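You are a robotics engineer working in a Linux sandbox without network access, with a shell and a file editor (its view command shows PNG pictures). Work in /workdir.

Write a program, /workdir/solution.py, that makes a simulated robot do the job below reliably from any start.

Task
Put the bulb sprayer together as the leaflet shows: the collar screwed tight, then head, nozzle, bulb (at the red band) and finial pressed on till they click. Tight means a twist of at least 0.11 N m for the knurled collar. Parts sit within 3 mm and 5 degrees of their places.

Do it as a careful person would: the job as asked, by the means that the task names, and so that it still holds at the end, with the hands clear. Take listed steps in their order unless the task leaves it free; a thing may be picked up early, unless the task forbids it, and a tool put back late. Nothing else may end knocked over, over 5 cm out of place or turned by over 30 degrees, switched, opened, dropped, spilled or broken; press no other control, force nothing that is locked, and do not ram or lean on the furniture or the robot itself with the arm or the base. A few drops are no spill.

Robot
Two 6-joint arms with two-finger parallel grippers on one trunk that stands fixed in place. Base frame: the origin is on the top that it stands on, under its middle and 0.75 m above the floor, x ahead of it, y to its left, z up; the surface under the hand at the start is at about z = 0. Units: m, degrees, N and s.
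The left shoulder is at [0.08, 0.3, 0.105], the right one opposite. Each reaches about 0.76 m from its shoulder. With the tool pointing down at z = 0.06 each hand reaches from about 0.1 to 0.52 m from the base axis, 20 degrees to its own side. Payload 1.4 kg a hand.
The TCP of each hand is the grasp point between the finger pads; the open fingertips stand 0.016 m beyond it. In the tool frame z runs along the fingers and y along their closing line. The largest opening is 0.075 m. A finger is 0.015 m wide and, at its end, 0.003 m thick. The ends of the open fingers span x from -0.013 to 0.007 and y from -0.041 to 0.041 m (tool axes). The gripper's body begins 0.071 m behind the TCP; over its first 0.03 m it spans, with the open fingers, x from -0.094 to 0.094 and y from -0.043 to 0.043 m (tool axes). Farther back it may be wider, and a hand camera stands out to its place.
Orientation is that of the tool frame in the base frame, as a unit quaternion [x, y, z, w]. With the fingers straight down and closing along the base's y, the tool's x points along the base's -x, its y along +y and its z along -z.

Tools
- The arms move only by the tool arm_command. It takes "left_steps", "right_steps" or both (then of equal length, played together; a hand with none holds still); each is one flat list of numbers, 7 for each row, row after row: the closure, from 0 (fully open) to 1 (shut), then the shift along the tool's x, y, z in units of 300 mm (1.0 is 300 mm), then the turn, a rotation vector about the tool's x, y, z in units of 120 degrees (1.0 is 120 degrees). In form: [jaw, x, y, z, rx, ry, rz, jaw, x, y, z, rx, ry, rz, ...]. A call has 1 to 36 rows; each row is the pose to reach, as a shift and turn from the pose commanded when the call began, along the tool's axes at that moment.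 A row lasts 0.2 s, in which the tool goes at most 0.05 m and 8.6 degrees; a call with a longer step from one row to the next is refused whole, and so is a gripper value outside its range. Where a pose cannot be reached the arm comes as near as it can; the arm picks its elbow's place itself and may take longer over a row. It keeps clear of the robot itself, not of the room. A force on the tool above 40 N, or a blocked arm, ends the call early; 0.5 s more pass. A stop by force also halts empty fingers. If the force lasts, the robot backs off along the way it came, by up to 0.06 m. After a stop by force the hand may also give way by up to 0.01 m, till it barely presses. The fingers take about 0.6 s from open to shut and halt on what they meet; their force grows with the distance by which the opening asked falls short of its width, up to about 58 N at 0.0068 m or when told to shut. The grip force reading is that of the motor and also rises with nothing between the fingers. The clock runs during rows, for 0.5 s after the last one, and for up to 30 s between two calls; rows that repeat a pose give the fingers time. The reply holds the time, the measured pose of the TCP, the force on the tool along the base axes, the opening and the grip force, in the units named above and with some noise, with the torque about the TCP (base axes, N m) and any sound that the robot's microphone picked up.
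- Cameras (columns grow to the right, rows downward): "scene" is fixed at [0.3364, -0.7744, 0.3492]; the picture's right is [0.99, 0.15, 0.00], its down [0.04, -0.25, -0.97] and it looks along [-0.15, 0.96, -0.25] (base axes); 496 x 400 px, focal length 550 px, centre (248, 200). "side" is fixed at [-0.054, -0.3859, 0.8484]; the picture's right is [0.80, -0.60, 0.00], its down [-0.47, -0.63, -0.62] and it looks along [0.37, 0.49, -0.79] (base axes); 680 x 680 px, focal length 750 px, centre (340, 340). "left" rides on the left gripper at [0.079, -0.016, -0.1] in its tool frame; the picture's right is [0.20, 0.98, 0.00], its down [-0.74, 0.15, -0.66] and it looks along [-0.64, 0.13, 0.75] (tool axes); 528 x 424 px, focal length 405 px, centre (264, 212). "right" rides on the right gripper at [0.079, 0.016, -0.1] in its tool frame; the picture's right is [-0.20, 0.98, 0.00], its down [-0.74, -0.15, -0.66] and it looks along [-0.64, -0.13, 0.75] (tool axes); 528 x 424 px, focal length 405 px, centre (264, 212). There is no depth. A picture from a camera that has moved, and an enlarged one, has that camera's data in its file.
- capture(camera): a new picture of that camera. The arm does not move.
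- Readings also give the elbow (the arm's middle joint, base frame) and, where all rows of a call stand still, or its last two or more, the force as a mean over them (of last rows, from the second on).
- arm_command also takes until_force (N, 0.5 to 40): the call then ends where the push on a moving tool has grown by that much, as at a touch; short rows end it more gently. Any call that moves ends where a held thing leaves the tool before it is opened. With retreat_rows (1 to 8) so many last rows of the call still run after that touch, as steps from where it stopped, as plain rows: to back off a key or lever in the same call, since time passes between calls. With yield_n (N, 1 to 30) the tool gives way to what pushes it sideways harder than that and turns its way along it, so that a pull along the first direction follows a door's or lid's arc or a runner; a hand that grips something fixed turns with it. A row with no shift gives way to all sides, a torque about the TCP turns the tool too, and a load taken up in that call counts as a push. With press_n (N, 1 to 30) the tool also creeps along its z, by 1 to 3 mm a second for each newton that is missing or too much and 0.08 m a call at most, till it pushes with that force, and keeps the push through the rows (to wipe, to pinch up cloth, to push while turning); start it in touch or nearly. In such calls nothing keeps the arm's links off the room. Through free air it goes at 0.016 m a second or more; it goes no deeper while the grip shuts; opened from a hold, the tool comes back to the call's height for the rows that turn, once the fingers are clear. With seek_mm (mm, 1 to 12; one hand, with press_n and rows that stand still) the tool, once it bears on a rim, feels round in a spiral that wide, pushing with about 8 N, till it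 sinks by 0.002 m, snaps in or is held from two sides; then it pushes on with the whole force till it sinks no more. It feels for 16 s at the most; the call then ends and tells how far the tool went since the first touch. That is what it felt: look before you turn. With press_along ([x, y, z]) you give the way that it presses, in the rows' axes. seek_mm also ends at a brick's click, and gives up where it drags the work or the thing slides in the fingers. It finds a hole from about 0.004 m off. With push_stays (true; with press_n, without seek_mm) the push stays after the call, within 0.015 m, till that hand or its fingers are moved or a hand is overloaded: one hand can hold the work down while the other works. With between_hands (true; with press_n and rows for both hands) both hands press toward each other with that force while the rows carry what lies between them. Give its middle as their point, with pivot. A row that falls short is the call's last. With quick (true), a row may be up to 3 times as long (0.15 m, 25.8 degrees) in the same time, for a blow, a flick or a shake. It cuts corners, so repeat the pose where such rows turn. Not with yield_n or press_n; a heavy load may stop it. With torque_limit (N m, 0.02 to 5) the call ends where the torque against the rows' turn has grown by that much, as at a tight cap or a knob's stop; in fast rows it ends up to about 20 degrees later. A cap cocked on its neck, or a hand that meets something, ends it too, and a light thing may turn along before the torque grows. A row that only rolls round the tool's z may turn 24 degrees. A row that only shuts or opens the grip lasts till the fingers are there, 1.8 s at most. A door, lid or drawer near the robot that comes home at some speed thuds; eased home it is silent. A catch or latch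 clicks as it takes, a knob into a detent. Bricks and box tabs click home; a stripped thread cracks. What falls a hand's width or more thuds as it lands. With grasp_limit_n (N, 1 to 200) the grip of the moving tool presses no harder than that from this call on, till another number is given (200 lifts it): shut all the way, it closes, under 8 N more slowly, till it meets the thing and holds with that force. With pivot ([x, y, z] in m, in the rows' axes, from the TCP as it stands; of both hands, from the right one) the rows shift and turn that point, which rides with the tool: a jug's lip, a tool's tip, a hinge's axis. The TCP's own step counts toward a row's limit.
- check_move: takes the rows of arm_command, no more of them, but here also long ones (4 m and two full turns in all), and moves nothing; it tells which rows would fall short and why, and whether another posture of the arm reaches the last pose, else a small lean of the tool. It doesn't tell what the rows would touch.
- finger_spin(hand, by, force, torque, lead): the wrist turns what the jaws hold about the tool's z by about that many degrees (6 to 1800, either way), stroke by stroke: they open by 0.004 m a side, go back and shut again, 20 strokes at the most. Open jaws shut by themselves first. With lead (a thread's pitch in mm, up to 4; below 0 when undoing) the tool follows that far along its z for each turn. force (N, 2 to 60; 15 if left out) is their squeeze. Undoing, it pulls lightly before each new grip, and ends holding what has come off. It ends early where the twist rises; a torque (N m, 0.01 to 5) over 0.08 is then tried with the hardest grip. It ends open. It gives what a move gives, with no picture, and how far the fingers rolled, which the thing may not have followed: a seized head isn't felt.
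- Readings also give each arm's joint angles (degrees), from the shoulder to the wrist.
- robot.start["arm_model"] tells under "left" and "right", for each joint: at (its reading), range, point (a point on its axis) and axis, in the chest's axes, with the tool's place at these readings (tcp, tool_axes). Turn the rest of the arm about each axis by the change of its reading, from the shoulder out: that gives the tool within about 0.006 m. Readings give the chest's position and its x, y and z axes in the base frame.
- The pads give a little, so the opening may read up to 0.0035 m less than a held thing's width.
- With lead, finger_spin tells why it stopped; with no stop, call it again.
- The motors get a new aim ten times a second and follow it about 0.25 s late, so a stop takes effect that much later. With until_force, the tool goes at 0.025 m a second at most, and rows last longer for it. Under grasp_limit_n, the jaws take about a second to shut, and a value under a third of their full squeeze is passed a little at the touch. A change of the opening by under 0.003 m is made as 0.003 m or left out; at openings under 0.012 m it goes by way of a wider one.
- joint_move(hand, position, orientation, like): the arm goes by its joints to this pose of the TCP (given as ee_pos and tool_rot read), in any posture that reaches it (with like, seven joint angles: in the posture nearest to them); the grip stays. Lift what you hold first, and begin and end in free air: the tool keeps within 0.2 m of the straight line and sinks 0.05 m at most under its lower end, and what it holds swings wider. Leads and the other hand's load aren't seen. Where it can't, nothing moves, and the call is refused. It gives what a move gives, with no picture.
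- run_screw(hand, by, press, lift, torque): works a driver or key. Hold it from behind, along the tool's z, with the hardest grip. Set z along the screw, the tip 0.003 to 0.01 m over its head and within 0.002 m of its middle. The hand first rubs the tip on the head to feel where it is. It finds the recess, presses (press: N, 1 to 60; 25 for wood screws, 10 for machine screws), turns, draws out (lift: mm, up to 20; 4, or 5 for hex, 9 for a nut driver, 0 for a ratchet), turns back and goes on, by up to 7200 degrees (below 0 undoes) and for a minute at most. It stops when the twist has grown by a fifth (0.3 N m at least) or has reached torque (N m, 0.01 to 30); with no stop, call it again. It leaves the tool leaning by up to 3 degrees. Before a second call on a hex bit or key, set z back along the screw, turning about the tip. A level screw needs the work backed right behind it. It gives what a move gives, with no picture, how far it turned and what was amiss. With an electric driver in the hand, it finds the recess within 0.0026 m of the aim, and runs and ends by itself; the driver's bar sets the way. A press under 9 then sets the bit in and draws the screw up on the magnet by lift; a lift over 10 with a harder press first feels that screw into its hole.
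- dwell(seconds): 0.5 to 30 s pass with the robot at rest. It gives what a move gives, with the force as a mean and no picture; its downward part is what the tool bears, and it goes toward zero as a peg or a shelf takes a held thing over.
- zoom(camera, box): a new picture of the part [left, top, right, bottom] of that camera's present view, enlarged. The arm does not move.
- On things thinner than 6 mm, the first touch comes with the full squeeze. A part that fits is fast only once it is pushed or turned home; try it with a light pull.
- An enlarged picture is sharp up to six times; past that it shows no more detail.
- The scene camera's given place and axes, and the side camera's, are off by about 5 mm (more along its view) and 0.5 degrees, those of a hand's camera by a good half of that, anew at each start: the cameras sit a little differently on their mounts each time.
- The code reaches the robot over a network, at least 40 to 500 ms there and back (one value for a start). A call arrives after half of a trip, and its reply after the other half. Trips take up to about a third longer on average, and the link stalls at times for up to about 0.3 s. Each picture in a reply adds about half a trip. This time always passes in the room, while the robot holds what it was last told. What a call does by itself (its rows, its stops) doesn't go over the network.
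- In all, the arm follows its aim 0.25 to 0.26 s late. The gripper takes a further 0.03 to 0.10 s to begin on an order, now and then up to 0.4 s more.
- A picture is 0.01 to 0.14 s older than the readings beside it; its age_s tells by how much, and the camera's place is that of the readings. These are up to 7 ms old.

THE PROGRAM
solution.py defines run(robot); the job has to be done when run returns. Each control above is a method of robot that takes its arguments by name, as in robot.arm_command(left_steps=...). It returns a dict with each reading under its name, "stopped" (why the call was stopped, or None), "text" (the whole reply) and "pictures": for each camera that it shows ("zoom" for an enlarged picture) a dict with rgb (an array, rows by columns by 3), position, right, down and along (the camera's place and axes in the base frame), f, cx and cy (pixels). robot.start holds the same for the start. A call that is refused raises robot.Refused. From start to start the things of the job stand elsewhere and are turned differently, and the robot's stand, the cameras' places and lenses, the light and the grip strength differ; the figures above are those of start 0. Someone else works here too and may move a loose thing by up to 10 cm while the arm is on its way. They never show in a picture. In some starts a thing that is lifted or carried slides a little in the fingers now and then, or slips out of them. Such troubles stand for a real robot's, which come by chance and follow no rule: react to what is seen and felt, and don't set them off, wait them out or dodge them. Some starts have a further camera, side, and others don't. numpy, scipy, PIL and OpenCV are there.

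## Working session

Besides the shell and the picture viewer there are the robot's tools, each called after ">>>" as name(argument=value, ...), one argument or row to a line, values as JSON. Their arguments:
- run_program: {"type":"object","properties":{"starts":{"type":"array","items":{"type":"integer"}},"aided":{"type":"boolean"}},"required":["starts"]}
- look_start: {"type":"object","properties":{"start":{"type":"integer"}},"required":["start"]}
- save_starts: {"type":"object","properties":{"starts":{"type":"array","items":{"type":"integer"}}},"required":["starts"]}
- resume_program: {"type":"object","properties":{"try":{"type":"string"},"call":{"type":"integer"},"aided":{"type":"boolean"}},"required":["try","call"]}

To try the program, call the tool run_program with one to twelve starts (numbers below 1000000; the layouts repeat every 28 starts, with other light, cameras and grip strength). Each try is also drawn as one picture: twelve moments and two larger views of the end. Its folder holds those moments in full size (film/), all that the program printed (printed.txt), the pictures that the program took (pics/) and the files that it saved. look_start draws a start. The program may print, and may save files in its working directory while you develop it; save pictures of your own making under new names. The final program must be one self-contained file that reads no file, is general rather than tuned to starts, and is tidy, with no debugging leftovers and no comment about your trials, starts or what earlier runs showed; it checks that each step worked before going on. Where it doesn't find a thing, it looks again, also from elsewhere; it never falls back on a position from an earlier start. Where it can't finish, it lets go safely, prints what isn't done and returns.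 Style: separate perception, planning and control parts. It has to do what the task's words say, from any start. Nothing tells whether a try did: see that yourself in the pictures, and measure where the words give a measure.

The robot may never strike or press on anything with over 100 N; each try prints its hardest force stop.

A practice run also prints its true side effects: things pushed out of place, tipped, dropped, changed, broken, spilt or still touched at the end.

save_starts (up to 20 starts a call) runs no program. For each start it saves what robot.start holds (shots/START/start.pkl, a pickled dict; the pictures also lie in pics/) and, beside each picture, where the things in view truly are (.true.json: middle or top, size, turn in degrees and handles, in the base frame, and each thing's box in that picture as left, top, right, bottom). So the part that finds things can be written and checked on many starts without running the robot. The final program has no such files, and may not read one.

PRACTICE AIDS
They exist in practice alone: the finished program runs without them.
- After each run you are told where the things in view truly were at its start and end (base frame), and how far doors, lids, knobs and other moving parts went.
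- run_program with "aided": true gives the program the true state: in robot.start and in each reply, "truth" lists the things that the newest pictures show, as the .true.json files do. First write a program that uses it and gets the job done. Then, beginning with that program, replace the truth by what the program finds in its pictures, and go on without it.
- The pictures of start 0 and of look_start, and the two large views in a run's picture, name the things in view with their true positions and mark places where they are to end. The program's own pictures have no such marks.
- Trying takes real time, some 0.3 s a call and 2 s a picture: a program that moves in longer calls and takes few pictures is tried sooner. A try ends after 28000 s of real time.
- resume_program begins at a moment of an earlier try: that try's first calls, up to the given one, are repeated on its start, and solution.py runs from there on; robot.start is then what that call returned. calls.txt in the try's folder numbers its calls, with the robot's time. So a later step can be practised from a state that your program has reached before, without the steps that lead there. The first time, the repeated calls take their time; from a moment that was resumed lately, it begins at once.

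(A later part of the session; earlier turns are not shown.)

View /workdir/runs/039_start97/film.png

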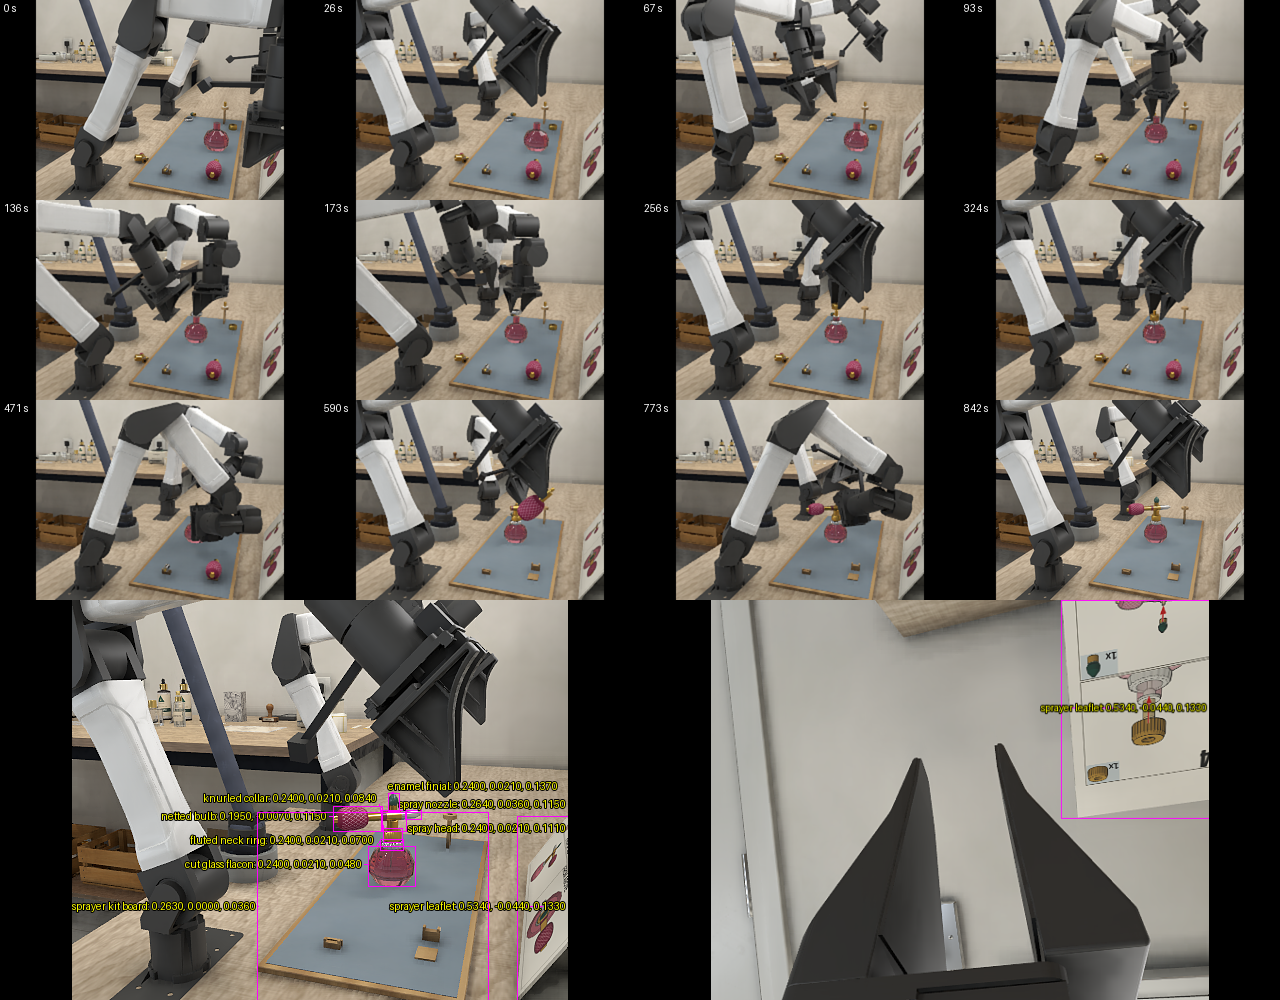

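```bash
cd /workdir; L=runs/039_start97/log.txt; awk '/checkpoint survey/{f=1} f' $L | grep -v cand | sed -n 1,110p | cut -c1-230
```

```text
== checkpoint survey call 37 real 63s
  locate flacon 0.73 [305.1 -25.8   9. ] 16
  locate head 0.76 [ 105.2 -162.5   12.2] 16
  locate collar 0.72 [342.4 156.6   9. ] 16
  locate finial 0.62 [188.2 262.5  21.8] 16
  locate ring 0.75 [173.2 206.9   9. ] 16
== checkpoint survey call 37 real 68s
   cpu 6
take flacon right lean -10 LAY #37
   #38 check every row is in reach
  fit016 flacon d[-0.1  0.2  0.1] a0.4 s0.55 c0.85; views
  steer 0.7/4.3 0.6/1.5 1.2/1.1 0.2/-1.4 0.6/-0.3
  shut right 19.1 #48
   #50 92s arm_command {'until_force': 8} r F[-3.1 -4.7 -2.5] T[0.08, -0.04, 0.02] gap19.1 STOP stopped in row 1 (right hand): the force on the tool changed by as much as was asked; the 
   #54 check every row is in reach
take ring left lean 0  #54
   #56 check every row is in reach
  fit017 ring d[ 0.1 -0.8  0.1] a0.1 s0.79 c0.84; views
  steer 1.6/2.2 1.1/0.7
  shut left 32.8 #63
  pair068 x3 ring d[0.7 0.1 1.2] a0.5 s0.74 c0.76; flacon d[-3.3 -0.7  1.5] a0.2 s0.74 c0.75; view [-0.1 -0.7  1.4]
  steer 1.8/2.0 1.8/-0.0 0.5/0.0
  pair073 x3 ring d[-0.2 -0.   0.4] a0.1 s0.72 c0.73; flacon d[-1.2 -0.6  0.2] a0.2 s0.79 c0.72; view [-1.3 -0.2  0.5]
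  steer 0.3/0.6
  pair076 x3 ring d[-0.6 -0.1  0.8] a0.2 s0.74 c0.75; flacon d[ 0.2 -0.2 -0.4] a0.2 s0.62 c0.78; view [ 0.4 -0.2  0.7]
  lined  off ring [-0.7 -0.2 26.6] angle 0.2
   #77 126s arm_command {'until_force': 8} l F[-3.8  4.7 -1.8] T[0.02, -0.01, -0.06] gap32.8 STOP stopped in row 3 (left hand): the force on the tool changed by as much as was asked; the c
  pair079 x3 ring d[ 0.4  0.  -0.6] a0.3 s0.74 c0.72; flacon d[-0.9  0.4  0.6] a0.3 s0.80 c0.78; view [-0.5  1.1 -0.8]
  entered  off ring [ 0.8 -1.3 22.3] angle 0.7
  steer 1.7/4.0 1.8/2.3 0.4/0.6
  pair085 x3 ring d[-0.1  0.1  0.1] a0.4 s0.77 c0.80; flacon d[-0.2 -0.6 -0. ] a0.2 s0.74 c0.69; view [0.4 1.7 1.4]
  steer 1.0/-0.6 1.3/-0.1 0.8/0.5 0.4/-0.4
  pair091 x3 ring d[ 0.2  0.  -0.3] a0.0 s0.78 c0.80; flacon d[-0.5 -0.2  0.5] a0.2 s0.83 c0.79; view [ 0.   0.1 -0. ]
  steer 1.3/2.6 0.6/2.2 0.3/0.2
  pair096 x10 ring d[-1.   0.2 -0.7] a4.5 s0.45 c0.79; flacon d[ 0.7  0.3 -0.2] a0.1 s0.82 c0.81; view [0.8 0.6 0.3]
  steer 1.8/3.9 1.0/2.7 0.7/0.4 0.6/-0.4 0.3/-0.4
  pair103 x3 ring d[ 0.9 -0.1  0.8] a4.5 s0.69 c0.73; flacon d[ 0.1  0.4 -0.1] a0.1 s0.75 c0.71; view [ 0.5  0.4 -0.2]
  lined  off ring [ 0.2 -0.4 25.2] angle 4.3
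   #104 146s arm_command {'until_force': 8} l F[-3.8  4.3 -1.8] T[-0.03, 0.04, 0.03] gap32.8 STOP stopped in row 3 (left hand): the force on the tool changed by as much as was asked; the c
  pair106 x3 ring d[ 0.1 -0.  -0.1] a0.2 s0.71 c0.74; flacon d[-0.4 -0.   0.1] a0.4 s0.81 c0.77; view [-0.4 -0.4 -0.6]
  entered  off ring [ 1.1 -0.5 22.9] angle 4.0
  steer 2.0/3.4 0.2/2.0
  pair111 x3 ring d[-0.3 -0.1  0.5] a0.4 s0.79 c0.74; flacon d[-0.6  0.  -0.1] a0.7 s0.78 c0.61; view [-0.3  1.4  0.7]
  lined  off ring [-0.2  0.2 27.4] angle 0.5
   #112 156s arm_command {'until_force': 8} l F[-5.2  5.  -2.6] T[-0.03, -0.03, -0.01] gap32.8 STOP stopped in row 3 (left hand): the force on the tool changed by as much as was asked; the c
  pair114 x3 ring d[-0.   0.  -0.2] a0.8 s0.76 c0.74; flacon d[-2.  -0.5  0.2] a0.2 s0.75 c0.64; view [-0.3  0.6 -0.6]
  entered  off ring [-0.5  0.4 21.7] angle 0.9
MISHAP #114 the ring does not go on | put_on:2169 < fit:2179 < persist:2273
== checkpoint mishap114 call 114 real 205s
   #116 159s arm_command {'until_force': 8} l F[-1.4  2.5 -3.2] T[-0.06, -0.04, -0.03] gap32.8  
  pair121 x3 ring d[ 0.2 -0.3 -0.1] a0.9 s0.74 c0.76; flacon d[ 0.8  1.1 -0.4] a0.6 s0.82 c0.72; view [-1.9  1.7  1. ]
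  steer 0.7/5.0 0.7/3.2 0.7/1.0 0.3/0.3
  pair127 x3 ring d[-0.  0.  0.] a0.0 s0.76 c0.76; flacon d[-0.3 -0.2  0.2] a0.4 s0.75 c0.76; view [0.6 0.6 0. ]
  lined  off ring [-0.  -0.1 24.9] angle 0.6
   #128 180s arm_command {'until_force': 8} l F[-0.1  0.5  1.5] T[0.0, 0.03, 0.0] gap32.8  
  pair130 x3 ring d[-0.2  0.2  0.9] a2.3 s0.69 c0.70; flacon d[ 0.9  0.3 -0.8] a0.5 s0.87 c0.72; view [0.5 0.1 0.4]
  entered  off ring [-0.7  0.6  1.6] angle 2.7
== checkpoint fitring call 131 real 249s
   cpu 23
   #135 check every row is in reach
take tube left lean -15  #135
   #137 check every row is in reach
  fit067 tube d[-0.7  0.2  0.1] a0.2 s0.49 c0.83; views
  steer 0.2/3.2 0.3/1.9 0.3/-0.4
  shut left 8.4 #145
  pair150 x4 tube d[-0.3 -0.3  0.1] a0.4 s0.62 c0.99; flacon d[0.1 0.3 0.4] a0.6 s0.60 c0.89; view [0.4 0.7 0.6]
  steer 1.3/2.4 0.5/0.8
  pair154 x11 tube d[ 0.3 -0.4  1.1] a1.2 s0.55 c0.97; flacon d[-0.6  0.2 -0.2] a1.0 s0.62 c0.89; view [-0.4 -0.4  0. ]
  steer 1.3/1.3 1.4/0.1 1.8/0.2 1.3/-0.7 0.6/-0.5 0.2/0.2
  pair162 x3 tube d[-0.1  0.1  0.2] a0.0 s0.62 c0.98; flacon d[-1.2  1.2 -0.6] a0.9 s0.64 c0.86; view [-0.8 -0.1 -0. ]
  lined  off tube [ 0.2 -0.2 63.5] angle 0.1
   #163 229s arm_command {'until_force': 8} l F[-2.   4.5 -2.9] T[0.02, -0.01, -0.02] gap8.4 STOP stopped in row 13 (left hand): the force on the tool changed by as much as was asked; the 
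  pair165 x3 tube d[ 0.3 -0.2 -0.5] a1.8 s0.91 c1.00; flacon d[-1.2  0.7  1.6] a0.8 s0.64 c0.92; view [0.1 0.8 0.2]
  entered  off tube [-0.5  0.3 -0.4] angle 1.8
== checkpoint fittube call 166 real 325s
   cpu 32
   #169 check every row is in reach
take collar left lean 0  #169
   #171 check every row is in reach
  fit089 collar d[ 1. -1. -0.] a0.1 s0.75 c1.00; views
  steer 0.2/3.1 0.3/0.5
  shut left 27.1 #178
  pair182 x5 collar d[-1.7 -2.3  1.4] a2.1 s0.63 c0.99; flacon d[-1.6 -1.6  2.1] a0.3 s0.66 c0.95; view [-1.7  0.6  1.1]
  steer 1.8/2.0 0.9/1.3 0.8/0.7 0.2/-0.6
  pair188 x3 collar d[-0.1 -0.   0.4] a1.3 s0.66 c0.99; flacon d[-0.3 -0.4 -0.1] a0.1 s0.60 c0.97; view [ 0.2  1.2 -0.4]
  lined  off collar [ 0.1  0.1 33.2] angle 1.7
   #189 268s arm_command {'until_force': 8} l F[-3.   3.9 -1.5] T[-0.01, 0.06, -0.02] gap26.9 STOP stopped in row 5 (left hand): the force on the tool changed by as much as was asked; the c
  pair191 x3 collar d[-0.2  0.   0.1] a0.5 s0.73 c0.98; flacon d[-0.   0.1  0. ] a0.4 s0.66 c0.97; view [-0.2  0.5  0.1]
  entered  off collar [-2.2  1.6 18.8] angle 1.6
  steer 0.4/2.4
  pair195 x3 collar d[ 0.2 -0.1 -0.1] a0.2 s0.70 c0.98; flacon d[0.8 0.8 0.1] a0.1 s0.62 c0.95; view [-2.   1.3  0.9]
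  lined  off collar [-0.3 -0.5 24. ] angle 0.1
   #196 276s arm_command {'until_force': 8} l F[ 0.9 -0.1  1.2] T[-0.04, 0.01, 0.0] gap26.9 STOP stopped in row 5 (left hand): the force on the tool changed by as much as was asked; the c
  pair198 x3 collar d[ 0.1  0.3 -0. ] a1.3 s0.72 c0.97; flacon d[-0.4 -0.6  0.1] a0.1 s0.90 c0.95; view [-0.4  0.5 -0.2]
  entered  off collar [-0.7  0.1  3.8] angle 1.7
== checkpoint fitcollar call 199 real 398s
   cpu 39
  steer 0.8/2.0
  shut left 27.3 #203
   #205 294s arm_command {'torque_limit': 0.2} l F[-0.2 -0.8 20.6] T[0.01, 0.01, 0.07] gap27.3  
  turned 217.6081971732567 0
  steer 1.7/3.1 0.4/1.9
  shut left 27.1 #211
   #213 314s arm_command {'torque_limit': 0.2} l F[-1.1  3.1 19.3] T[-0.43, 0.02, 0.03] gap26.7  
  turned 435.1386245696018 0
  steer 0.4/2.8 0.4/0.9
  shut left 26.9 #219
   #221 337s arm_command {'torque_limit': 0.2} l F[-2.8  5.6  1.1] T[-0.1, -0.1, -0.02] gap26.5 STOP stopped in row 31 (left hand): the torque grew by the amount asked; the commanded pose is now the measured one
  turned 637.8521716896968 1
  steer
```

```bash
cd /workdir; L=runs/039_start97/log.txt; awk '/checkpoint fitbulb/{f=1} f' $L | grep -v cand | cut -c1-230; echo; L=runs/039_start111/log.txt; awk '/checkpoint fitbulb/{f=1} f' $L | grep -v cand | cut -c1-230
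```

```text
== checkpoint fitbulb call 416 real 1027s
   cpu 83
   #419 check left hand would fall short: row 7 (row 7: the arm would meet the robot's body; short by 0.015 m and 0.0 degrees; no clear posture reaches the last pose from here; it does with the tool turned by [-12.0, 9.0, 2.0] deg
   #420 check every row is in reach
take finial left lean 125 LAY #420
   #422 check every row is in reach
  fit150 finial d[ 0.6 -0.1 -0.1] a4.3 s0.73 c0.60; views
  steer 0.4/2.3 0.5/0.3
  shut left 14.9 #429
   #431 660s arm_command {'until_force': 8} l F[ 3.2 -3.1  0.1] T[0.02, 0.0, -0.04] gap14.9 STOP stopped in row 1 (left hand): the force on the tool changed by as much as was asked; the c
   #435 check every row is in reach
take finial right lean 65  #435
   #437 check every row is in reach
  fit151 finial d[ 0.1  0.7 -0. ] a6.2 s0.87 c0.66; views
  steer 0.6/1.5 0.9/0.7
  shut right 14.7 #444
  pair449 x4 finial d[-0.3  0.4 -0.3] a0.3 s0.65 c0.57; flacon d[ 5.9 -1.6 -0.9] a0.9 s0.52 c0.70; view [ 0.1 -2.6  0.2]
  steer 3.2/4.1 0.9/2.1 0.9/1.2 0.4/0.5
  pair455 x4 finial d[ 0.6 -0.7  0.3] a5.4 s0.41 c0.53; flacon d[ 0.8  0.3 -0.5] a0.7 s0.60 c0.77; view [-0.9 -1.9 -1. ]
  steer 0.8/1.9 0.9/-0.2 0.4/0.0
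  pair460 x11 finial d[ 0.2 -2.  -1.9] a5.0 s0.42 c0.57; flacon d[2.2 2.5 0.2] a0.7 s0.62 c0.80; view [ 0.5 -0.2 -0.8]
  steer 1.0/5.5 0.9/4.1 0.2/1.3
  pair465 x3 finial d[ 0.6 -1.  -0.6] a0.6 s0.62 c0.57; flacon d[2.2 2.7 0.3] a0.6 s0.71 c0.88; view [ 1.6  0.9 -0.3]
  steer 1.3/-0.2 0.4/-0.8
  pair469 x3 finial d[-0.4  0.7 -0.3] a0.8 s0.71 c0.56; flacon d[-0.6  0.8 -0.4] a0.3 s0.73 c0.89; view [-0.2  1.4 -0.1]
  lined  off finial [0.4 0.  8.5] angle 1.2
   #470 718s arm_command {'until_force': 8} r F[-0.1 -1.2  5.1] T[-0.13, 0.02, -0.02] gap14.7  
  pair472 x3 finial d[-0.1  1.  -0.6] a0.8 s0.70 c0.60; flacon d[-0.5  1.6 -1.1] a0.2 s0.72 c0.88; view [-0.1  0.8 -1.3]
  entered  off finial [-0.4 -0.7  6.3] angle 1.5
    push 2.9 [-0.8  0.1 -0.8] [0.1 0.2 0.1] F[ 4.7 -1.4  5.5]
    push 6.0 [-0.5 -0.   0.6] [0.1 0.5 0.1] F[ 1.6 -1.4  8.6]
    push 7.3 [-0.4 -0.3  0.5] [-0.5  0.4  0.2] F[-3.1 -4.   9.9]
   #477 726s arm_command {'until_force': 8} r F[ 2.1 -2.6 -1.1] T[0.1, -0.01, -0.02] gap14.7  
  pair479 x10 finial d[-0.6  1.1 -1.6] a4.1 s0.57 c0.55; flacon d[-0.6  0.3 -0.5] a0.3 s0.75 c0.89; view [-1.   0.9 -0.2]
  steer 0.6/1.6 0.4/1.3
  pair484 x3 finial d[ 1.7 -0.1  0.3] a3.6 s0.75 c0.59; flacon d[-0.   1.1  2.3] a0.8 s0.76 c0.95; view [ 1.5  1.3 -1.9]
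  steer 0.5/1.6 0.3/0.9
  pair488 x3 finial d[ 0.1 -0.5  1.7] a0.3 s0.73 c0.62; flacon d[0.3 0.3 1.2] a0.4 s0.73 c0.94; view [ 1.  -1.2  0.8]
  steer 0.3/0.2
  pair491 x3 finial d[ 0.3 -0.1  0.7] a0.5 s0.71 c0.62; flacon d[0.4 0.8 0.8] a0.4 s0.78 c0.95; view [ 0.6 -0.1  0.7]
  lined  off finial [0.4 0.1 8.8] angle 0.6
   #492 743s arm_command {'until_force': 8} r F[-1.1  0.   3.5] T[-0.13, -0.02, -0.01] gap14.7  
  pair494 x3 finial d[ 0.2 -0.   0.5] a0.8 s0.78 c0.63; flacon d[ 0.4  0.7 -0. ] a0.4 s0.78 c0.93; view [-0.2 -0.1 -0.1]
  entered  off finial [ 0.5 -0.6  4.6] angle 2.3
    push 3.0 [-0.  -0.2 -0.6] [0.3 0.2 0.2] F[-4.4 -0.5  4.8]
    push 4.5 [-0.8  0.5  0.3] [ 0.5  0.1 -0.1] F[4.5 0.6 6.2]
    push 7.7 [-0.3  0.2  0.8] [ 0.   0.7 -0. ] F[-3.4 -0.6  9.4]
   #499 751s arm_command {'until_force': 8} r F[-1.8  0.2 -1. ] T[0.13, 0.02, -0.04] gap14.7  
  pair501 x3 finial d[ 0.1 -0.  -0. ] a0.2 s0.79 c0.62; flacon d[0.3 0.8 0.5] a0.4 s0.78 c0.93; view [-0.5  0.1  0.5]
  steer 1.8/2.5 0.8/1.0 0.4/1.4
  pair507 x3 finial d[-0.7 -0.9 -0.4] a1.0 s0.76 c0.69; flacon d[ 0.5  0.5 -0.1] a0.5 s0.79 c0.92; view [0.9 0.2 0.3]
  steer 0.8/-1.7 1.1/-0.6 0.2/-1.4 0.3/0.0
  pair513 x3 finial d[ 0.2 -0.2 -0.3] a0.1 s0.74 c0.69; flacon d[ 1.5 -0.5  0.2] a0.1 s0.77 c0.94; view [ 0.9 -0.5  0.2]
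  lined  off finial [ 0.2 -0.3  7. ] angle 0.7
   #514 763s arm_command {'until_force': 8} r F[-4.4 -0.5  2.5] T[-0.11, -0.02, 0.03] gap14.7  
  pair516 x3 finial d[-0.1  0.1  0.7] a0.4 s0.78 c0.69; flacon d[ 0.1  0.1 -0.2] a0.2 s0.78 c0.92; view [ 0.   0.1 -0.2]
  entered  off finial [ 0.4 -1.   4.2] angle 1.7
    push 2.9 [-0.2 -0.1 -0.1] [ 0.1 -0.1 -0.1] F[2.1 0.2 4.2]
    push 4.5 [ 0.3 -0.3  0.3] [-0.   0.2  0. ] F[1.9 0.6 5.7]
    push 9.0 [-0.7  0.6  1.5] [ 0.3  0.5 -0.1] F[ 2.6  0.5 10.2]
    push 8.3 [-0.5  0.1  0.6] [-0.3  0.2  0.2] F[-2.   0.2  9.6]
    push 13.6 [-0.1  0.3  1.7] [ 0.1  0.1 -0.1] F[ 3.5  2.  14.8]
    push 14.7 [-0.1  0.3  1.6] [ 0.   0.2 -0. ] F[-3.3  0.3 16. ]
    push 17.9 [-0.   0.2  2. ] [ 0.1  0.2 -0. ] F[ 1.9  2.3 19.1]
    push 21.5 [0.8 0.9 3.1] [ 0.2 -0.  -0. ] F[-0.2  1.1 22.7]
    push 21.9 [0.4 0.3 2.6] [-0.2  0.1 -0.2] F[ 0.8  2.3 23.1]
    push 24.7 [-0.9 -0.2  3.6] [-0.5  0.1  0.1] F[-1.4  1.2 25.9]
   #527 780s arm_command {} r F[-0.6  0.2  2.5] T[0.03, 0.12, -0.04] gap14.7 STOP stopped in row 4 (right hand): the arm was blocked; the commanded pose is now the measured one
MISHAP #527 the push was cut short: stopped in row 4 (right hand): the arm was blocked; the commanded pose is now the measured one | push:1794 < press_home:2132 < put_on:2159 < fit:2179
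== checkpoint mishap527 call 527 real 1292s
   #529 782s arm_command {'until_force': 8} r F[-2.7 -0.3 -3.1] T[0.09, 0.0, -0.05] gap14.7  
  pair533 x10 finial d[0.  2.8 4.7] a4.0 s0.43 c0.76; flacon d[0.3 0.1 0.3] a0.5 s0.75 c0.89; view [ 0.1 -0.2  1. ]
  steer 0.3/4.5 0.2/2.0
  pair537 x10 finial d[ 0.3 -1.6 -2.1] a1.4 s0.37 c0.75; flacon d[1.1 0.7 0.1] a0.9 s0.77 c0.89; view [0.5 0.2 0.6]
  steer 1.0/1.8 1.0/0.4 0.2/-0.1
  pair542 x10 finial d[0.1 1.9 2.4] a1.3 s0.47 c0.76; flacon d[ 0.3  1.5 -0.2] a0.5 s0.71 c0.88; view [-0.9  0.4 -0.4]
  steer 1.1/0.5 0.9/-0.3 0.4/-1.4 0.6/-0.1 0.7/-0.2 0.8/-0.4 0.2/-0.5
  pair551 x10 finial d[-0.2  0.2 -0.7] a0.9 s0.44 c0.75; flacon d[ 1.   0.2 -0. ] a0.5 s0.73 c0.88; view [ 1.1  0.  -0.1]
  steer 0.5/6.4 0.5/4.6 0.3/2.4
  pair556 x10 finial d[ 0.4 -0.1  0.6] a0.8 s0.51 c0.77; flacon d[ 0.5  0.3 -0.3] a0.4 s0.77 c0.87; view [-0.3 -0.3 -0.3]
  lined  off finial [-0.5  0.4 12.5] angle 0.5
   #557 819s arm_command {'until_force': 8} r F[-2.1  0.3  3.1] T[-0.08, -0.03, 0.08] gap14.7  
  pair559 x10 finial d[-0.2 -0.  -0.6] a5.7 s0.70 c0.82; flacon d[ 1.1  0.5 -0.5] a0.4 s0.76 c0.88; view [ 0.4 -0.1 -0.9]
  entered  off finial [-0.5  0.   1.8] angle 5.6
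    push 2.7 [-0.  -0.  -0.8] [-0.1  0.6  0.1] F[-2.3 -0.5  4.3]
    push 5.1 [-0.1  0.4 -0.2] [ 0.1  0.2 -0.1] F[4.1 0.4 6.6]
    push 8.1 [-0.1  0.5  0.2] [-0.1  0.7  0. ] F[-4.7 -1.   9.6]
    push 10.6 [0.2 0.2 0.1] [-0.1  0.4  0.1] F[-2.5  0.5 12.1]
   #564 830s arm_command {} r F[ 2.2  3.  14.2] T[-0.06, 0.19, 0.05] gap14.7  heard: snap
    push 13.5 [-0.1 -0.1  0.1] [-0.2  0.5 -0.2] F[ 3.2  2.6 15.1]
== checkpoint fitfinial call 566 real 1400s
   cpu 144

== checkpoint fitbulb call 340 real 926s
   cpu 58
   #343 check every row is in reach
take finial left lean -70  #343
  fit108 finial d[ 0.7  0.1 -0. ] a3.2 s0.64 c0.76; views
  steer 1.0/2.4 0.2/1.2 0.1/0.2
  shut left 15.0 #351
  pair356 x4 finial d[ 2.5 -1.6  0.6] a16.1 s0.48 c0.62; flacon d[ 5.6  6.9 -0.9] a1.8 s0.72 c0.91; view [ 0.6  1.6 -2.1]
MISHAP #356 the finial has swung in the jaws | line_up:2118 < put_on:2148 < fit:2179 < persist:2273
== checkpoint mishap356 call 356 real 978s
  pair361 x3 finial d[ 2.  -1.9 -0.1] a1.2 s0.77 c0.68; flacon d[1.9 0.1 0.6] a1.0 s0.67 c0.96; view [ 2.5  1.7 -1.3]
  steer 0.9/3.5 0.9/2.9 0.5/0.9 1.3/-1.7 0.4/-0.5
  pair368 x3 finial d[ 0.2 -0.2 -0.1] a0.2 s0.83 c0.68; flacon d[ 0.3 -0.3 -0.1] a0.5 s0.72 c0.96; view [ 0.6  0.8 -0.6]
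  lined  off finial [-0.2  0.4  8.6] angle 0.8
   #369 626s arm_command {'until_force': 8} l F[ 0.8 -2.3  4.9] T[0.1, 0.03, 0.03] gap15.0  
  pair371 x3 finial d[-0.   0.  -0.1] a0.3 s0.92 c0.70; flacon d[ 0.4  0.6 -0.2] a0.5 s0.73 c0.95; view [ 0.1  0.7 -0.3]
  entered  off finial [-0.1  0.3  1.3] angle 0.3
    push 0.7 [-1.3  0.2 -0.7] [ 0.  -0.  -0.2] F[-0.7  0.8  3.2]
    push 6.3 [ 0.6 -1.6  1.3] [-0.4 -0.3 -0.2] F[-1.4  0.6  8.8]
    push 8.9 [ 0.8 -2.7  3.8] [-0.9 -0.5 -0.1] F[-1.   0.8 11.3]
    push 6.9 [-0.4  0.2 -0.3] [ 0.3  0.4 -0.2] F[-1.6 -0.9  9.4]
    push 9.2 [ 0.1 -0.2  1.4] [-0.4  0.  -0.2] F[ 1.1 -1.7 11.6]
    push 9.5 [-0.3 -0.2 -0.1] [-0.2  0.2 -0.1] F[ 0.6  0.4 11.9]
   #378 638s arm_command {} l F[ 0.1 -1.1 13.6] T[-0.28, -0.08, 0.0] gap15.0  heard: snap
    push 10.8 [-0.3 -0.3  0.7] [-0.2  0.2 -0.1] F[ 0.4 -0.3 13.3]
== checkpoint fitfinial call 380 real 1037s
   cpu 77
```

```bash
cd /workdir; cat src/c_percept.py src/e_find.py
```

```text
# ======================================================================================
# Perception
# ======================================================================================

def ramp(value, low, high):
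    return np.clip((value - low) / (high - low), 0, 1)


def sample(image, pixels):
    """Bilinear look-up of an image at pixels (n, m, 2)."""
    pixels = np.ascontiguousarray(pixels, np.float32)
    return cv2.remap(image, pixels[..., 0], pixels[..., 1], cv2.INTER_LINEAR, borderMode=cv2.BORDER_REPLICATE)


def information(shift, turn_degrees, frame=np.eye(3)):
    """Information matrix for independent errors along and about the axes of a frame."""
    both = np.kron(np.eye(2), frame)
    return both / np.r_[np.ones(3) * shift, np.radians(np.ones(3) * turn_degrees)] ** 2 @ both.T


# How far a camera may be off: the one whose arm is the measure for the moment, and any other.
FIRM, LOOSE = information(0.05 * MM, 0.01), information(1.5 * MM, 0.3)


class Eye:
    """A pinhole camera, with how far its pose may be off, the grippers (pose, gap) and arms that may stand in its way,
    and the berth that a ray has to give a gripper."""

    def __init__(self, picture, where):
        self.pose, self.f = where, picture["f"]
        self.middle, self.size = np.array([picture["cx"], picture["cy"]]) - 0.5, np.array(picture["rgb"].shape[1::-1])
        self.grippers, self.balls = [], np.zeros((0, 4))
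        self.slack, self.berth = LOOSE, 0.5 * MM

    def project(self, points):
        local = (points - self.pose[:3, 3]) @ self.pose[:3, :3]
        return local[..., :2] / np.maximum(local[..., 2:], 1e-3) * self.f + self.middle

    def rays(self, pixels):
        flat = (np.asarray(pixels, float) - self.middle) / self.f
        return np.concatenate([flat, np.ones_like(flat[..., :1])], -1) @ self.pose[:3, :3].T

    def on_level(self, pixels, height):
        rays = self.rays(pixels)
        return self.pose[:3, 3] + rays * (height - self.pose[2, 3]) / np.minimum(rays[..., 2:], -1e-3)

    def shows(self, pixels, border=3):
        return ((pixels > border) & (pixels < self.size - 1 - border)).all(-1)

    def scale_at(self, point):
        """Pixels for each metre at a point."""
        return self.f / max((point - self.pose[:3, 3]) @ self.pose[:3, 2], 0.02)


class View(Eye):
    """A picture from a hand's camera, with the arm's state when it was taken."""

    def __init__(self, picture, where, state):
        super().__init__(picture, where)
        self.rgb, self.state = np.asarray(picture["rgb"]), state
        self._materials = self._marks = None

    def channels(self, blur):
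        """Brightness, redness and yellowness; the last two hardly depend on the exposure."""
        logs = np.log(cv2.GaussianBlur(self.rgb.astype(np.float32), (0, 0), blur) + 12)
        return cv2.transform(logs, np.array([[0.33, 0.34, 0.33], [1, -1, 0], [0, 1, -1]], np.float32))

    def materials(self):
        """For each material, how much each pixel looks like it (0 to 1)."""
        if self._materials is None:
            bright, red, yellow = cv2.split(self.channels(0.8))
            looks = np.zeros((9,) + bright.shape, np.float32)
            plain = ramp(np.hypot(red, yellow), 0.3, 0.15)
            looks[BRASS] = np.maximum(ramp(yellow - 0.9 * np.maximum(red, 0), 0.1, 0.28), 0.7 * ramp(bright, 5.4, 5.5))
            looks[RED] = looks[GLASS] = ramp(red - 1.2 * np.maximum(yellow, 0), 0.12, 0.35)
            looks[GREEN] = ramp(-red, 0.2, 0.35)
            looks[SILVER] = looks[WHITE] = plain * ramp(bright, 4.3, 4.8)
            looks[WOOD] = ramp(yellow, 0.1, 0.2) * ramp(red, 0.05, 0.12)
            looks[DARK] = ramp(bright, 4.7, 4.3)
            self._materials = looks
        return self._materials

    def marks(self):
        """The same, but the metals count only where they stand out: brass by its colour, silver by its glints."""
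        if self._marks is None:
            small = cv2.resize(self.rgb, None, fx=100 / self.f, fy=100 / self.f, interpolation=cv2.INTER_AREA)
            round_about = cv2.resize(cv2.medianBlur(small, 29), self.size.tolist()).astype(np.float32)
            change = np.log((cv2.GaussianBlur(self.rgb.astype(np.float32), (0, 0), 0.8) + 12) / (round_about + 12))
            bright = np.ascontiguousarray(self.channels(0.8)[..., 0])
            glints = cv2.GaussianBlur(np.abs(bright - cv2.GaussianBlur(bright, (0, 0), self.f / 160)), (0, 0), self.f / 250)
            self._marks = self.materials().copy()
            self._marks[BRASS] *= cv2.GaussianBlur(ramp(norm(change), 0.12, 0.35), (0, 0), 1.0)
            self._marks[[SILVER, WHITE]] *= ramp(glints, 0.025, 0.07)
        return self._marks

    def looks_like(self, materials, pixels):
        at = np.clip(np.rint(pixels).astype(int), 0, self.size - 1)
        return self.materials()[materials, at[..., 1], at[..., 0]]


RAY_STEPS = np.r_[np.arange(0.6, 8, 0.8), np.geomspace(8.5, 150, 28)] * MM
EYE_STEPS = np.arange(76, 160, 4) * MM


def hidden(view, points, solids=()):
    """Whether points are hidden from a view by solids (shape, pose) or by the robot."""
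    eye = view.pose[:3, 3]
    ways, lengths = unit(eye - points), norm(eye - points)
    path = points[:, None] + ways[:, None] * np.minimum(RAY_STEPS, lengths[:, None])[..., None]
    along = np.clip(ways @ view.balls[:, :3].T - (ways * points).sum(1)[:, None], 0, lengths[:, None])
    out = (norm(points[:, None] + along[..., None] * ways[:, None] - view.balls[:, :3]) < view.balls[:, 3]).any(1)
    for shape, T in solids:
        local = (path - T[:3, 3]) @ T[:3, :3]
        near = norm(local - shape.centre) < shape.radius
        inside = np.zeros(near.shape, bool)
        inside[near] = shape.distance(local[near]) < -0.22 * MM
        out |= inside.any(1)
    path = np.hstack([path, eye - ways[:, None] * np.minimum(EYE_STEPS, lengths[:, None])[..., None]])
    for T, gap in view.grippers:
        out |= (gripper_distance((path - T[:3, 3]) @ T[:3, :3], gap) < view.berth).any(1)
    return out


@dataclass
class Body:
    """Parts that move as one, with how far (shift and turn, as 6 x 6 information) their pose may be off, how far to
    search for them, and the centre and extent of the region that matters. A fit fills in the rest."""
    members: list
    pose: np.ndarray
    information: np.ndarray
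    reach: float = 3 * MM
    centre: np.ndarray = None
    extent: float = np.inf
    support: float = 0.0
    colour: float = 0.0

    def __post_init__(self):
        if self.centre is None:
            self.centre = np.mean([apply(T, shape.centre) for shape, T in self.solids()], axis=0)

    def solids(self):
        return [(shape, self.pose @ T) for shape, T in self.members]


class Outline:
    """The edges of a body as one view should show them."""

    def __init__(self, view, body, solids, count):
        rows = []
        for shape, T in body.solids():
            spacing = np.clip(max(min(shape.radius, body.extent) * 12 / count, 3 / view.scale_at(T[:3, 3])), 0.6 * MM, 2.5 * MM)
            local = shape.edges(apply(inverse(T), view.pose[:3, 3]), spacing)
            rows.append(np.column_stack([apply(T, local[:, :3]), local[:, 3:6] @ T[:3, :3].T, local[:, 6:9] @ T[:3, :3].T, local[:, 9:]]))
        rows = np.vstack(rows)
        rows = rows[view.shows(view.project(rows[:, :3])) & (norm(rows[:, :3] - body.centre) < body.extent)]
        rows = rows[~hidden(view, rows[:, :3], solids)]
        self.view, self.points = view, rows[:, :3]
        self.material, self.beyond, self.crisp = rows[:, 9].astype(int), rows[:, 10].astype(int), rows[:, 11]
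        self.pixels = view.project(self.points)
        self.tangents = unit(view.project(self.points + 1e-4 * rows[:, 3:6]) - self.pixels)
        self.normals = self.tangents[:, ::-1] * [1, -1]
        inward = view.project(self.points + 1e-4 * rows[:, 6:9]) - self.pixels
        self.normals *= np.where((self.normals * inward).sum(1) > 0, -1, 1)[:, None]
        self.scale = view.scale_at(self.points.mean(0)) if len(rows) else 1.0

    def strength(self, image, pixels, step):
        """How much each place (n, m, 2) looks like its edge, judged `step` pixels to either side of it."""
        across = self.normals[:, None] * step
        change = sample(image, pixels + across) - sample(image, pixels - across)
        size = norm(change * np.array([1, 1.6, 1.6], np.float32))
        inner = self.view.looks_like(self.material[:, None], pixels - 1.8 * across)
        outer = self.view.looks_like(self.material[:, None], pixels + 1.8 * across)
        same = (self.beyond == self.material)[:, None]
        fits = np.where(same, 0.3 + 0.4 * np.maximum(inner, outer), (0.35 + 0.65 * inner) * (1 - 0.45 * outer))
        return size / (size + 0.15) * fits * self.view.shows(pixels, 1), size

    def best_shift(self, reach):
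        """The shift in the picture, up to `reach` metres, that puts the outline on the most edges."""
        step = max(1.0, reach * self.scale / 14)
        grid = np.stack(np.meshgrid(*[np.arange(-14, 15) * step] * 2), -1).reshape(-1, 2)
        grid = grid[norm(grid) <= reach * self.scale + 1]
        score = self.crisp @ self.strength(self.view.channels(max(0.8, 0.5 * step)), self.pixels[:, None] + grid, max(1.0, 0.7 * step))[0]
        return grid[np.argmax(score * (1 - 0.15 * (norm(grid) / norm(grid).max()) ** 2))]

    def measure(self, image, reach):
        """For each point the way (pixels, along its normal) to the likeliest edge, and that edge's strength."""
        half = max(2.5, reach * self.scale)
        offsets = np.linspace(-half, half, 2 * int(np.ceil(half / 0.75)) + 1)
        places = self.pixels[:, None] + offsets[:, None] * self.normals[:, None]
        found = [self.strength(image, places + along * self.tangents[:, None], 1.0) for along in (-1.5, 0, 1.5)]
        strength, size = np.mean(found, axis=0)
        peaks = (size[:, 1:-1] >= size[:, :-2]) & (size[:, 1:-1] >= size[:, 2:])
        rated = strength[:, 1:-1] * peaks
        best = np.argmax(rated * np.exp(-0.8 * (offsets[1:-1] / half) ** 2), axis=1)
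        rows = np.arange(len(best))
        a, b, c = (size[rows, best + k] for k in range(3))
        fine = np.clip(0.5 * (a - c) / np.minimum(a - 2 * b + c, -1e-6), -0.5, 0.5)
        return offsets[best + 1] + fine * (offsets[1] - offsets[0]), rated[rows, best]

    def slopes(self, centre):
        """Pixels that each point moves along its normal for a twist about a centre."""
        R = self.view.pose[:3, :3]
        local = (self.points - self.view.pose[:3, 3]) @ R
        sideways = np.column_stack([self.normals, -(self.normals * local[:, :2]).sum(1) / local[:, 2]])
        shift = sideways * (self.view.f / local[:, 2:]) @ R.T
        return np.hstack([shift, np.cross(self.points - centre, shift)])


def colour_match(view, body, solids):
    """How many of the body's surface points the view should show, and the sum of how well their colours agree."""
    seen, total = 0, 0.0
    for shape, T in body.solids():
        points, materials = apply(T, shape.skin[:, :3]), shape.skin[:, 6].astype(int)
        facing = (shape.skin[:, 3:6] @ T[:3, :3].T * unit(view.pose[:3, 3] - points)).sum(1)
        use = np.flatnonzero((facing > 0.3) & (materials != NONE) & view.shows(view.project(points)) & (norm(points - body.centre) < body.extent))
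        use = use[~hidden(view, points[use], solids)]
        seen, total = seen + len(use), total + view.looks_like(materials[use], view.project(points[use])).sum()
    return seen, total


def fit_bodies(views, bodies, others=(), count=160):
    """Moves the bodies, and within their slack the views too, till the bodies' outlines lie on the pictures' edges.
    Each outline may also look a little too large or small, as blur and shadows make it."""
    middle = bodies[0].centre
    movers = [(b, b.pose, b.centre, b.information) for b in bodies] + [(v, v.pose, middle, v.slack) for v in views]
    images, size = [view.channels(0.8) for view in views], 6 * len(movers) + len(bodies) * len(views)
    for reach in (None, 1.5 * MM, 1.0 * MM, 0.7 * MM, 0.45 * MM, 0.3 * MM, 0.3 * MM):
        solids = [solid for body in bodies for solid in body.solids()] + list(others)
        found = []
        for (b, body), (v, view) in itertools.product(enumerate(bodies), enumerate(views)):
            outline = Outline(view, body, solids, count)
            if len(outline.points) < 8:
                continue
            if reach is None:
                way, weight = outline.normals @ outline.best_shift(body.reach), np.full(len(outline.points), 0.03)
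            else:
                way, weight = outline.measure(images[v], reach)
            slope = np.zeros((len(way), size))
            slope[:, 6 * b:6 * b + 6] = outline.slopes(body.centre)
            slope[:, 6 * (len(bodies) + v):6 * (len(bodies) + v + 1)] = -outline.slopes(middle)
            slope[:, 6 * len(movers) + b * len(views) + v] = slope[:, 6 * b:6 * b + 3] @ (body.centre - view.pose[:3, 3])
            width = max(0.7, 0.35 * (reach or body.reach) * outline.scale)
            found.append((slope, way, weight, outline.crisp, np.full(len(way), width), np.full(len(way), b)))
        if not found:
            return
        slope, way, weight, crisp, width, owner = map(np.concatenate, zip(*found))
        prior, pull = np.eye(size) / 0.012 ** 2, np.zeros(size)
        for k, (mover, first, centre, known) in enumerate(movers):
            prior[6 * k:6 * k + 6, 6 * k:6 * k + 6] = known
            pull[6 * k:6 * k + 6] = known @ twist_between(mover.pose, first, centre)
        step = np.zeros(len(pull))
        for _ in range(5):
            trust = weight * crisp / (width ** 2 + (way - slope @ step) ** 2) * (20 if reach is None else 0.5)
            normal = slope.T @ (slope * trust[:, None]) + prior
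            step = np.linalg.solve(normal, slope.T @ (trust * way) + pull)
        for k, (mover, _, centre, _) in enumerate(movers):
            mover.pose = twisted(mover.pose, step[6 * k:6 * k + 6], centre)
    agrees = (np.abs(way - slope @ step) < 1.5 * width) & (weight > 0.12)
    for b, body in enumerate(bodies):
        seen, total = np.sum([colour_match(view, body, solids) for view in views], axis=0)
        body.support, body.colour = crisp @ (agrees & (owner == b)) / max(crisp @ (owner == b), 1), total / max(seen, 1)


def fit_pair(views, bodies, others, hinge):
    """Fits a held part and the thing that it goes on, from several guesses. The part may have swung in the jaws about
    the hinge, the thing may have been pushed aside, and the second camera is only roughly known."""
    best, seconds = [None, None], [(0, views[1].pose)]

    def score(body, first):
        off = twist_between(first.pose, body.pose, first.centre)
        return body.support + 0.5 * body.colour - 5 * norm(off[:3]) - 0.15 * norm(off[3:])

    def attempt(*guesses):
        fitted = [replace(body, reach=reach) for body, reach in guesses]
        views[1].pose = max(seconds, key=lambda second: second[0])[1]
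        fit_bodies(views, fitted, others)
        seconds.append((sum(map(score, fitted, bodies)), views[1].pose))
        for k in (0, 1):
            best[k] = max(fitted[k], best[k] or fitted[k], key=lambda body: score(body, bodies[k]))
        return fitted

    part, base = bodies
    attempt((part, 4 * MM), (base, 5 * MM))
    attempt((part, 1 * MM), (base, 1 * MM))
    if best[1].support < 0.62:
        attempt((best[0], 1 * MM), (base, 13 * MM))
    for swing in (0, -14, 14, -30, 30, -48, 48):
        if best[0].support < 0.58:
            swung = twisted(part.pose, np.r_[0, 0, 0, hinge[:3, 1] * np.radians(swing)], hinge[:3, 3])
            attempt((replace(part, pose=swung, information=part.information / 4), 9 * MM), (best[1], 1 * MM))
    return attempt((best[0], 1 * MM), (best[1], 1 * MM))


def doubt(eyes, bodies, axis):
    """The error that a fit from these eyes would leave in the shift between two bodies with a common centre, chiefly across an axis.
    An outline's size is not trusted to tell its distance."""
    normal = block_diag(*[body.information for body in bodies], *[eye.slack for eye in eyes])
    solids = [solid for body in bodies for solid in body.solids()]
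    for (b, body), (v, eye) in itertools.product(enumerate(bodies), enumerate(eyes, 2)):
        outline = Outline(eye, body, solids, 60)
        slope = np.zeros((len(outline.points), len(normal)))
        ray = np.r_[unit(body.centre - eye.pose[:3, 3]), 0, 0, 0]
        slope[:, 6 * b:6 * b + 6] = outline.slopes(body.centre) @ (np.eye(6) - np.outer(ray, ray))
        slope[:, 6 * v:6 * v + 6] = -slope[:, 6 * b:6 * b + 6]
        normal += slope.T * outline.crisp @ slope
    between = np.eye(3, len(normal)) - np.eye(3, len(normal), 6)
    spread = between @ np.linalg.solve(normal, between.T)
    return np.sqrt(np.trace(spread) - 0.8 * axis @ spread @ axis)

EDGE_TILTS = {"ring": (28,), "head": (83, 127), "finial": (115,), "collar": (25,)}


def ground_height(board, points):
    local = (points - board[:3, 3]) @ board[:3, :2]
    return BOARD_TOP * (np.abs(local) < BOARD_HALF).all(-1)


def grounded(name, T, board):
    """The pose set down on the board or the table and, where that is flat, tipped into the way that the part rests."""
    shape = SHAPES[name]
    if name == "ring" and T[2, 2] < 0:
        T = T @ pose(2 * shape.centre, turn(X, 180))
    tilt, levels = angle_between(T[:3, 2], Z), np.unique(ground_height(board, apply(T, shape.hull)))
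    error = min((rest - tilt for rest in REST_TILTS[name]), key=abs)
    if abs(error) < (12 if len(levels) == 1 else 7):
        T = twisted(T, np.r_[0, 0, 0, unit(np.cross(Z, T[:3, 2])) * np.radians(error)], apply(T, shape.centre))
    return shifted(T, Z * min(levels - apply(T, shape.hull)[:, 2].min(), key=abs))


class Finder:
    """Finds resting parts in pictures taken from several places."""

    STEP = 4 * MM
    GRID = np.stack(np.meshgrid(np.arange(-0.06, 0.47, STEP), np.arange(-0.42, 0.47, STEP), [0], indexing="ij"), -1)[:, :, 0]
    SHIFTS = np.stack(np.meshgrid(np.arange(-4, 5), np.arange(-4, 5), [0]), -1).reshape(-1, 3) * 2 * MM

    def __init__(self, views, board):
        self.views, self.board = views, board
        self.ground = self.GRID + Z * ground_height(board, self.GRID)[..., None]
        self.weights = [self._weights(view) for view in views]

    def _weights(self, view):
        """How well a view shows each place of the grid."""
        points = self.ground[1::3, 1::3] + Z * 0.01
        seen = view.shows(view.project(points), 8)
        seen[seen] = ~hidden(view, points[seen])
        return cv2.resize(seen * np.minimum(0.25 / norm(points - view.pose[:3, 3]), 1.2) ** 2, self.GRID.shape[1::-1])

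    def shown(self, points):
        """How well the views together show some points."""
        cells = np.clip(np.rint((points - self.GRID[0, 0])[:, :2] / self.STEP).astype(int), 0, np.array(self.GRID.shape[:2]) - 1)
        return sum((weight[cells[:, 0], cells[:, 1]] for weight in self.weights), np.zeros(len(points)))

    def places(self, name, others):
        """The places where the views most agree in showing a patch of a part's materials."""
        shape = SHAPES[name]
        size = min(shape.radius, 0.03) / self.STEP
        points = self.ground + Z * (0.035 if name == "flacon" else 0.01)
        votes = sum(weight * sample(sum(float(share) * marks for share, marks in zip(shape.shares, view.marks()) if share), view.project(points))
                    for view, weight in zip(self.views, self.weights))
        votes = votes / (sum(self.weights) + 0.3) * ((self.GRID - self.board[:3, 3]) @ self.board[:3, 0] < BOARD_HALF[0] + 0.012)
        taken = np.zeros(votes.shape, np.uint8)
        for other, T in others:
            cells = np.clip(np.rint((apply(T, other.skin[:, :3]) - self.GRID[0, 0])[:, :2] / self.STEP).astype(int), 0, np.array(votes.shape) - 1)
            taken[cells[:, 0], cells[:, 1]] = 1
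        votes *= 1 - cv2.dilate(taken, np.ones((5, 5), np.uint8))
        votes = cv2.GaussianBlur(votes, (0, 0), 0.55 * size) - 0.7 * cv2.GaussianBlur(votes, (0, 0), 1.6 * size)
        found, best = [], votes.max()
        while len(found) < 3 and votes.max() > max(0.02, 0.35 * best):
            found.append(np.unravel_index(np.argmax(votes), votes.shape))
            votes *= norm(self.GRID - self.GRID[found[-1]]) > 1.5 * size * self.STEP
        return found

    def _views_of(self, cell):
        """Up to four views that show a place well and from different sides."""
        worth = np.array([weight[cell] for weight in self.weights])
        rays, chosen = unit([view.pose[:3, 3] - self.ground[cell] for view in self.views]), []
        while len(chosen) < 4 and worth.max() > 0.05:
            chosen.append(np.argmax(worth))
            worth = worth * np.minimum(norm(rays - rays[chosen[-1]]) / 0.4, 1) ** 0.5
        return [self.views[k] for k in chosen]

    @staticmethod
    def likeness(name, poses, views, shifts):
        """For each pose and each shift of it, how well the part's colours agree with the views."""
        shape = SHAPES[name]
        skin = shape.coloured[np.linspace(0, len(shape.coloured) - 1, 220).astype(int)]
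        materials, R = skin[:, 6].astype(int), poses[:, :3, :3].transpose(0, 2, 1)
        points, normals = skin[:, :3] @ R + poses[:, None, :3, 3], skin[:, 3:6] @ R
        rarity, middle, total = 1 + 1.5 * (shape.shares[materials] < 0.2), points.mean((0, 1)), 0
        for view in views:
            weights = np.maximum(normals @ unit(view.pose[:3, 3] - middle), 0) * rarity
            pixels = view.project(points).astype(np.float32)[:, None] + (view.project(middle + shifts) - view.project(middle)).astype(np.float32)[:, None]
            at = np.clip((pixels + 0.5).astype(int), 0, view.size - 1)
            total += (view.marks()[materials, at[..., 1], at[..., 0]] * weights[:, None]).sum(-1) / weights.sum(-1)[:, None]
        return total / len(views)

    def guesses(self, name, members, place, views):
        """For each way in which a part can rest about a place, the pose that agrees best with the views."""
        shape, found = SHAPES[name], []
        at_edge = np.ptp(ground_height(self.board, place + self.SHIFTS * 2.5)) > 0
        shifts = self.SHIFTS * (2 if name in ("tube", "bulb") else 1)
        for tilt in REST_TILTS[name] + (EDGE_TILTS.get(name, ()) if at_edge else ()):
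            poses = np.array([resting(name, place, tilt, yaw, spin) for spin in ((0, 180) if name == "head" and tilt else [0])
                              for yaw in (range(0, 360, 20) if tilt % 180 or name == "head" else [0])])
            hulls = shape.hull @ poses[:, :3, :3].transpose(0, 2, 1) + poses[:, None, :3, 3]
            poses[:, 2, 3] += np.minimum((ground_height(self.board, hulls) - hulls[..., 2]).max(1), 4 * MM)
            table = self.likeness(name, poses, views, shifts)
            best, shift = np.unravel_index(table.argmax(), table.shape)
            found.append((table.max(), shifted(poses[best], shifts[shift])))
        found = [T for score, T in found if score > 0.7 * max(score for score, _ in found)]
        if any(member is SHAPES["head"] for member, _ in members[1:]):
            turned = pose(found[0][:3, 3], turn(Z, np.arange(0, 360, 10)))
            return [turned[self.likeness("head", turned @ SEATS["head"], views, shifts).max(1).argmax()]]
        return found

    def _fit(self, name, members, T, views, others):
        body = Body(members, T, information([5 * MM, 5 * MM, 2.5 * MM], [0.5, 0.5, 6] if name == "flacon" else 6), 4 * MM)
        fit_bodies([copy.copy(view) for view in views], [body], others, 70)
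        rating = np.sqrt(body.support * self.likeness(name, body.pose[None], views, np.zeros((1, 3)))[0, 0]) * (1 - 0.3 / len(views) ** 2)
        self.trace(name, body, rating, views)
        inside = any(other.distance(apply(inverse(place) @ body.pose, SHAPES[name].skin[:, :3])).min() < -4 * MM for other, place in others)
        return 0.0 if inside else rating, body.pose

    def find(self, name, members, others, hints=()):
        """How sure (0 to 1) the best-fitting pose of a part is, and that pose. `others` are the solids known
        to be about, and `hints` are poses off the ground that it may have."""
        found = [(0.0, None)]
        for T in hints:
            views = self._views_of(np.unravel_index(np.argmin(norm(self.GRID - T[:3, 3] * [1, 1, 0])), self.GRID.shape[:2]))
            found += [self._fit(name, members, T, views, others)] if views else []
        for cell in self.places(name, others):
            views = self._views_of(cell)
            if views and max(rating for rating, _ in found) < 0.66:
                fits = [self._fit(name, members, T, views, others) for T in self.guesses(name, members, self.ground[cell], views)]
                found += [(rating, grounded(name, T, self.board)) for rating, T in fits]
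        return max(found, key=lambda option: option[0])

    def trace(self, *a):
        pass
```

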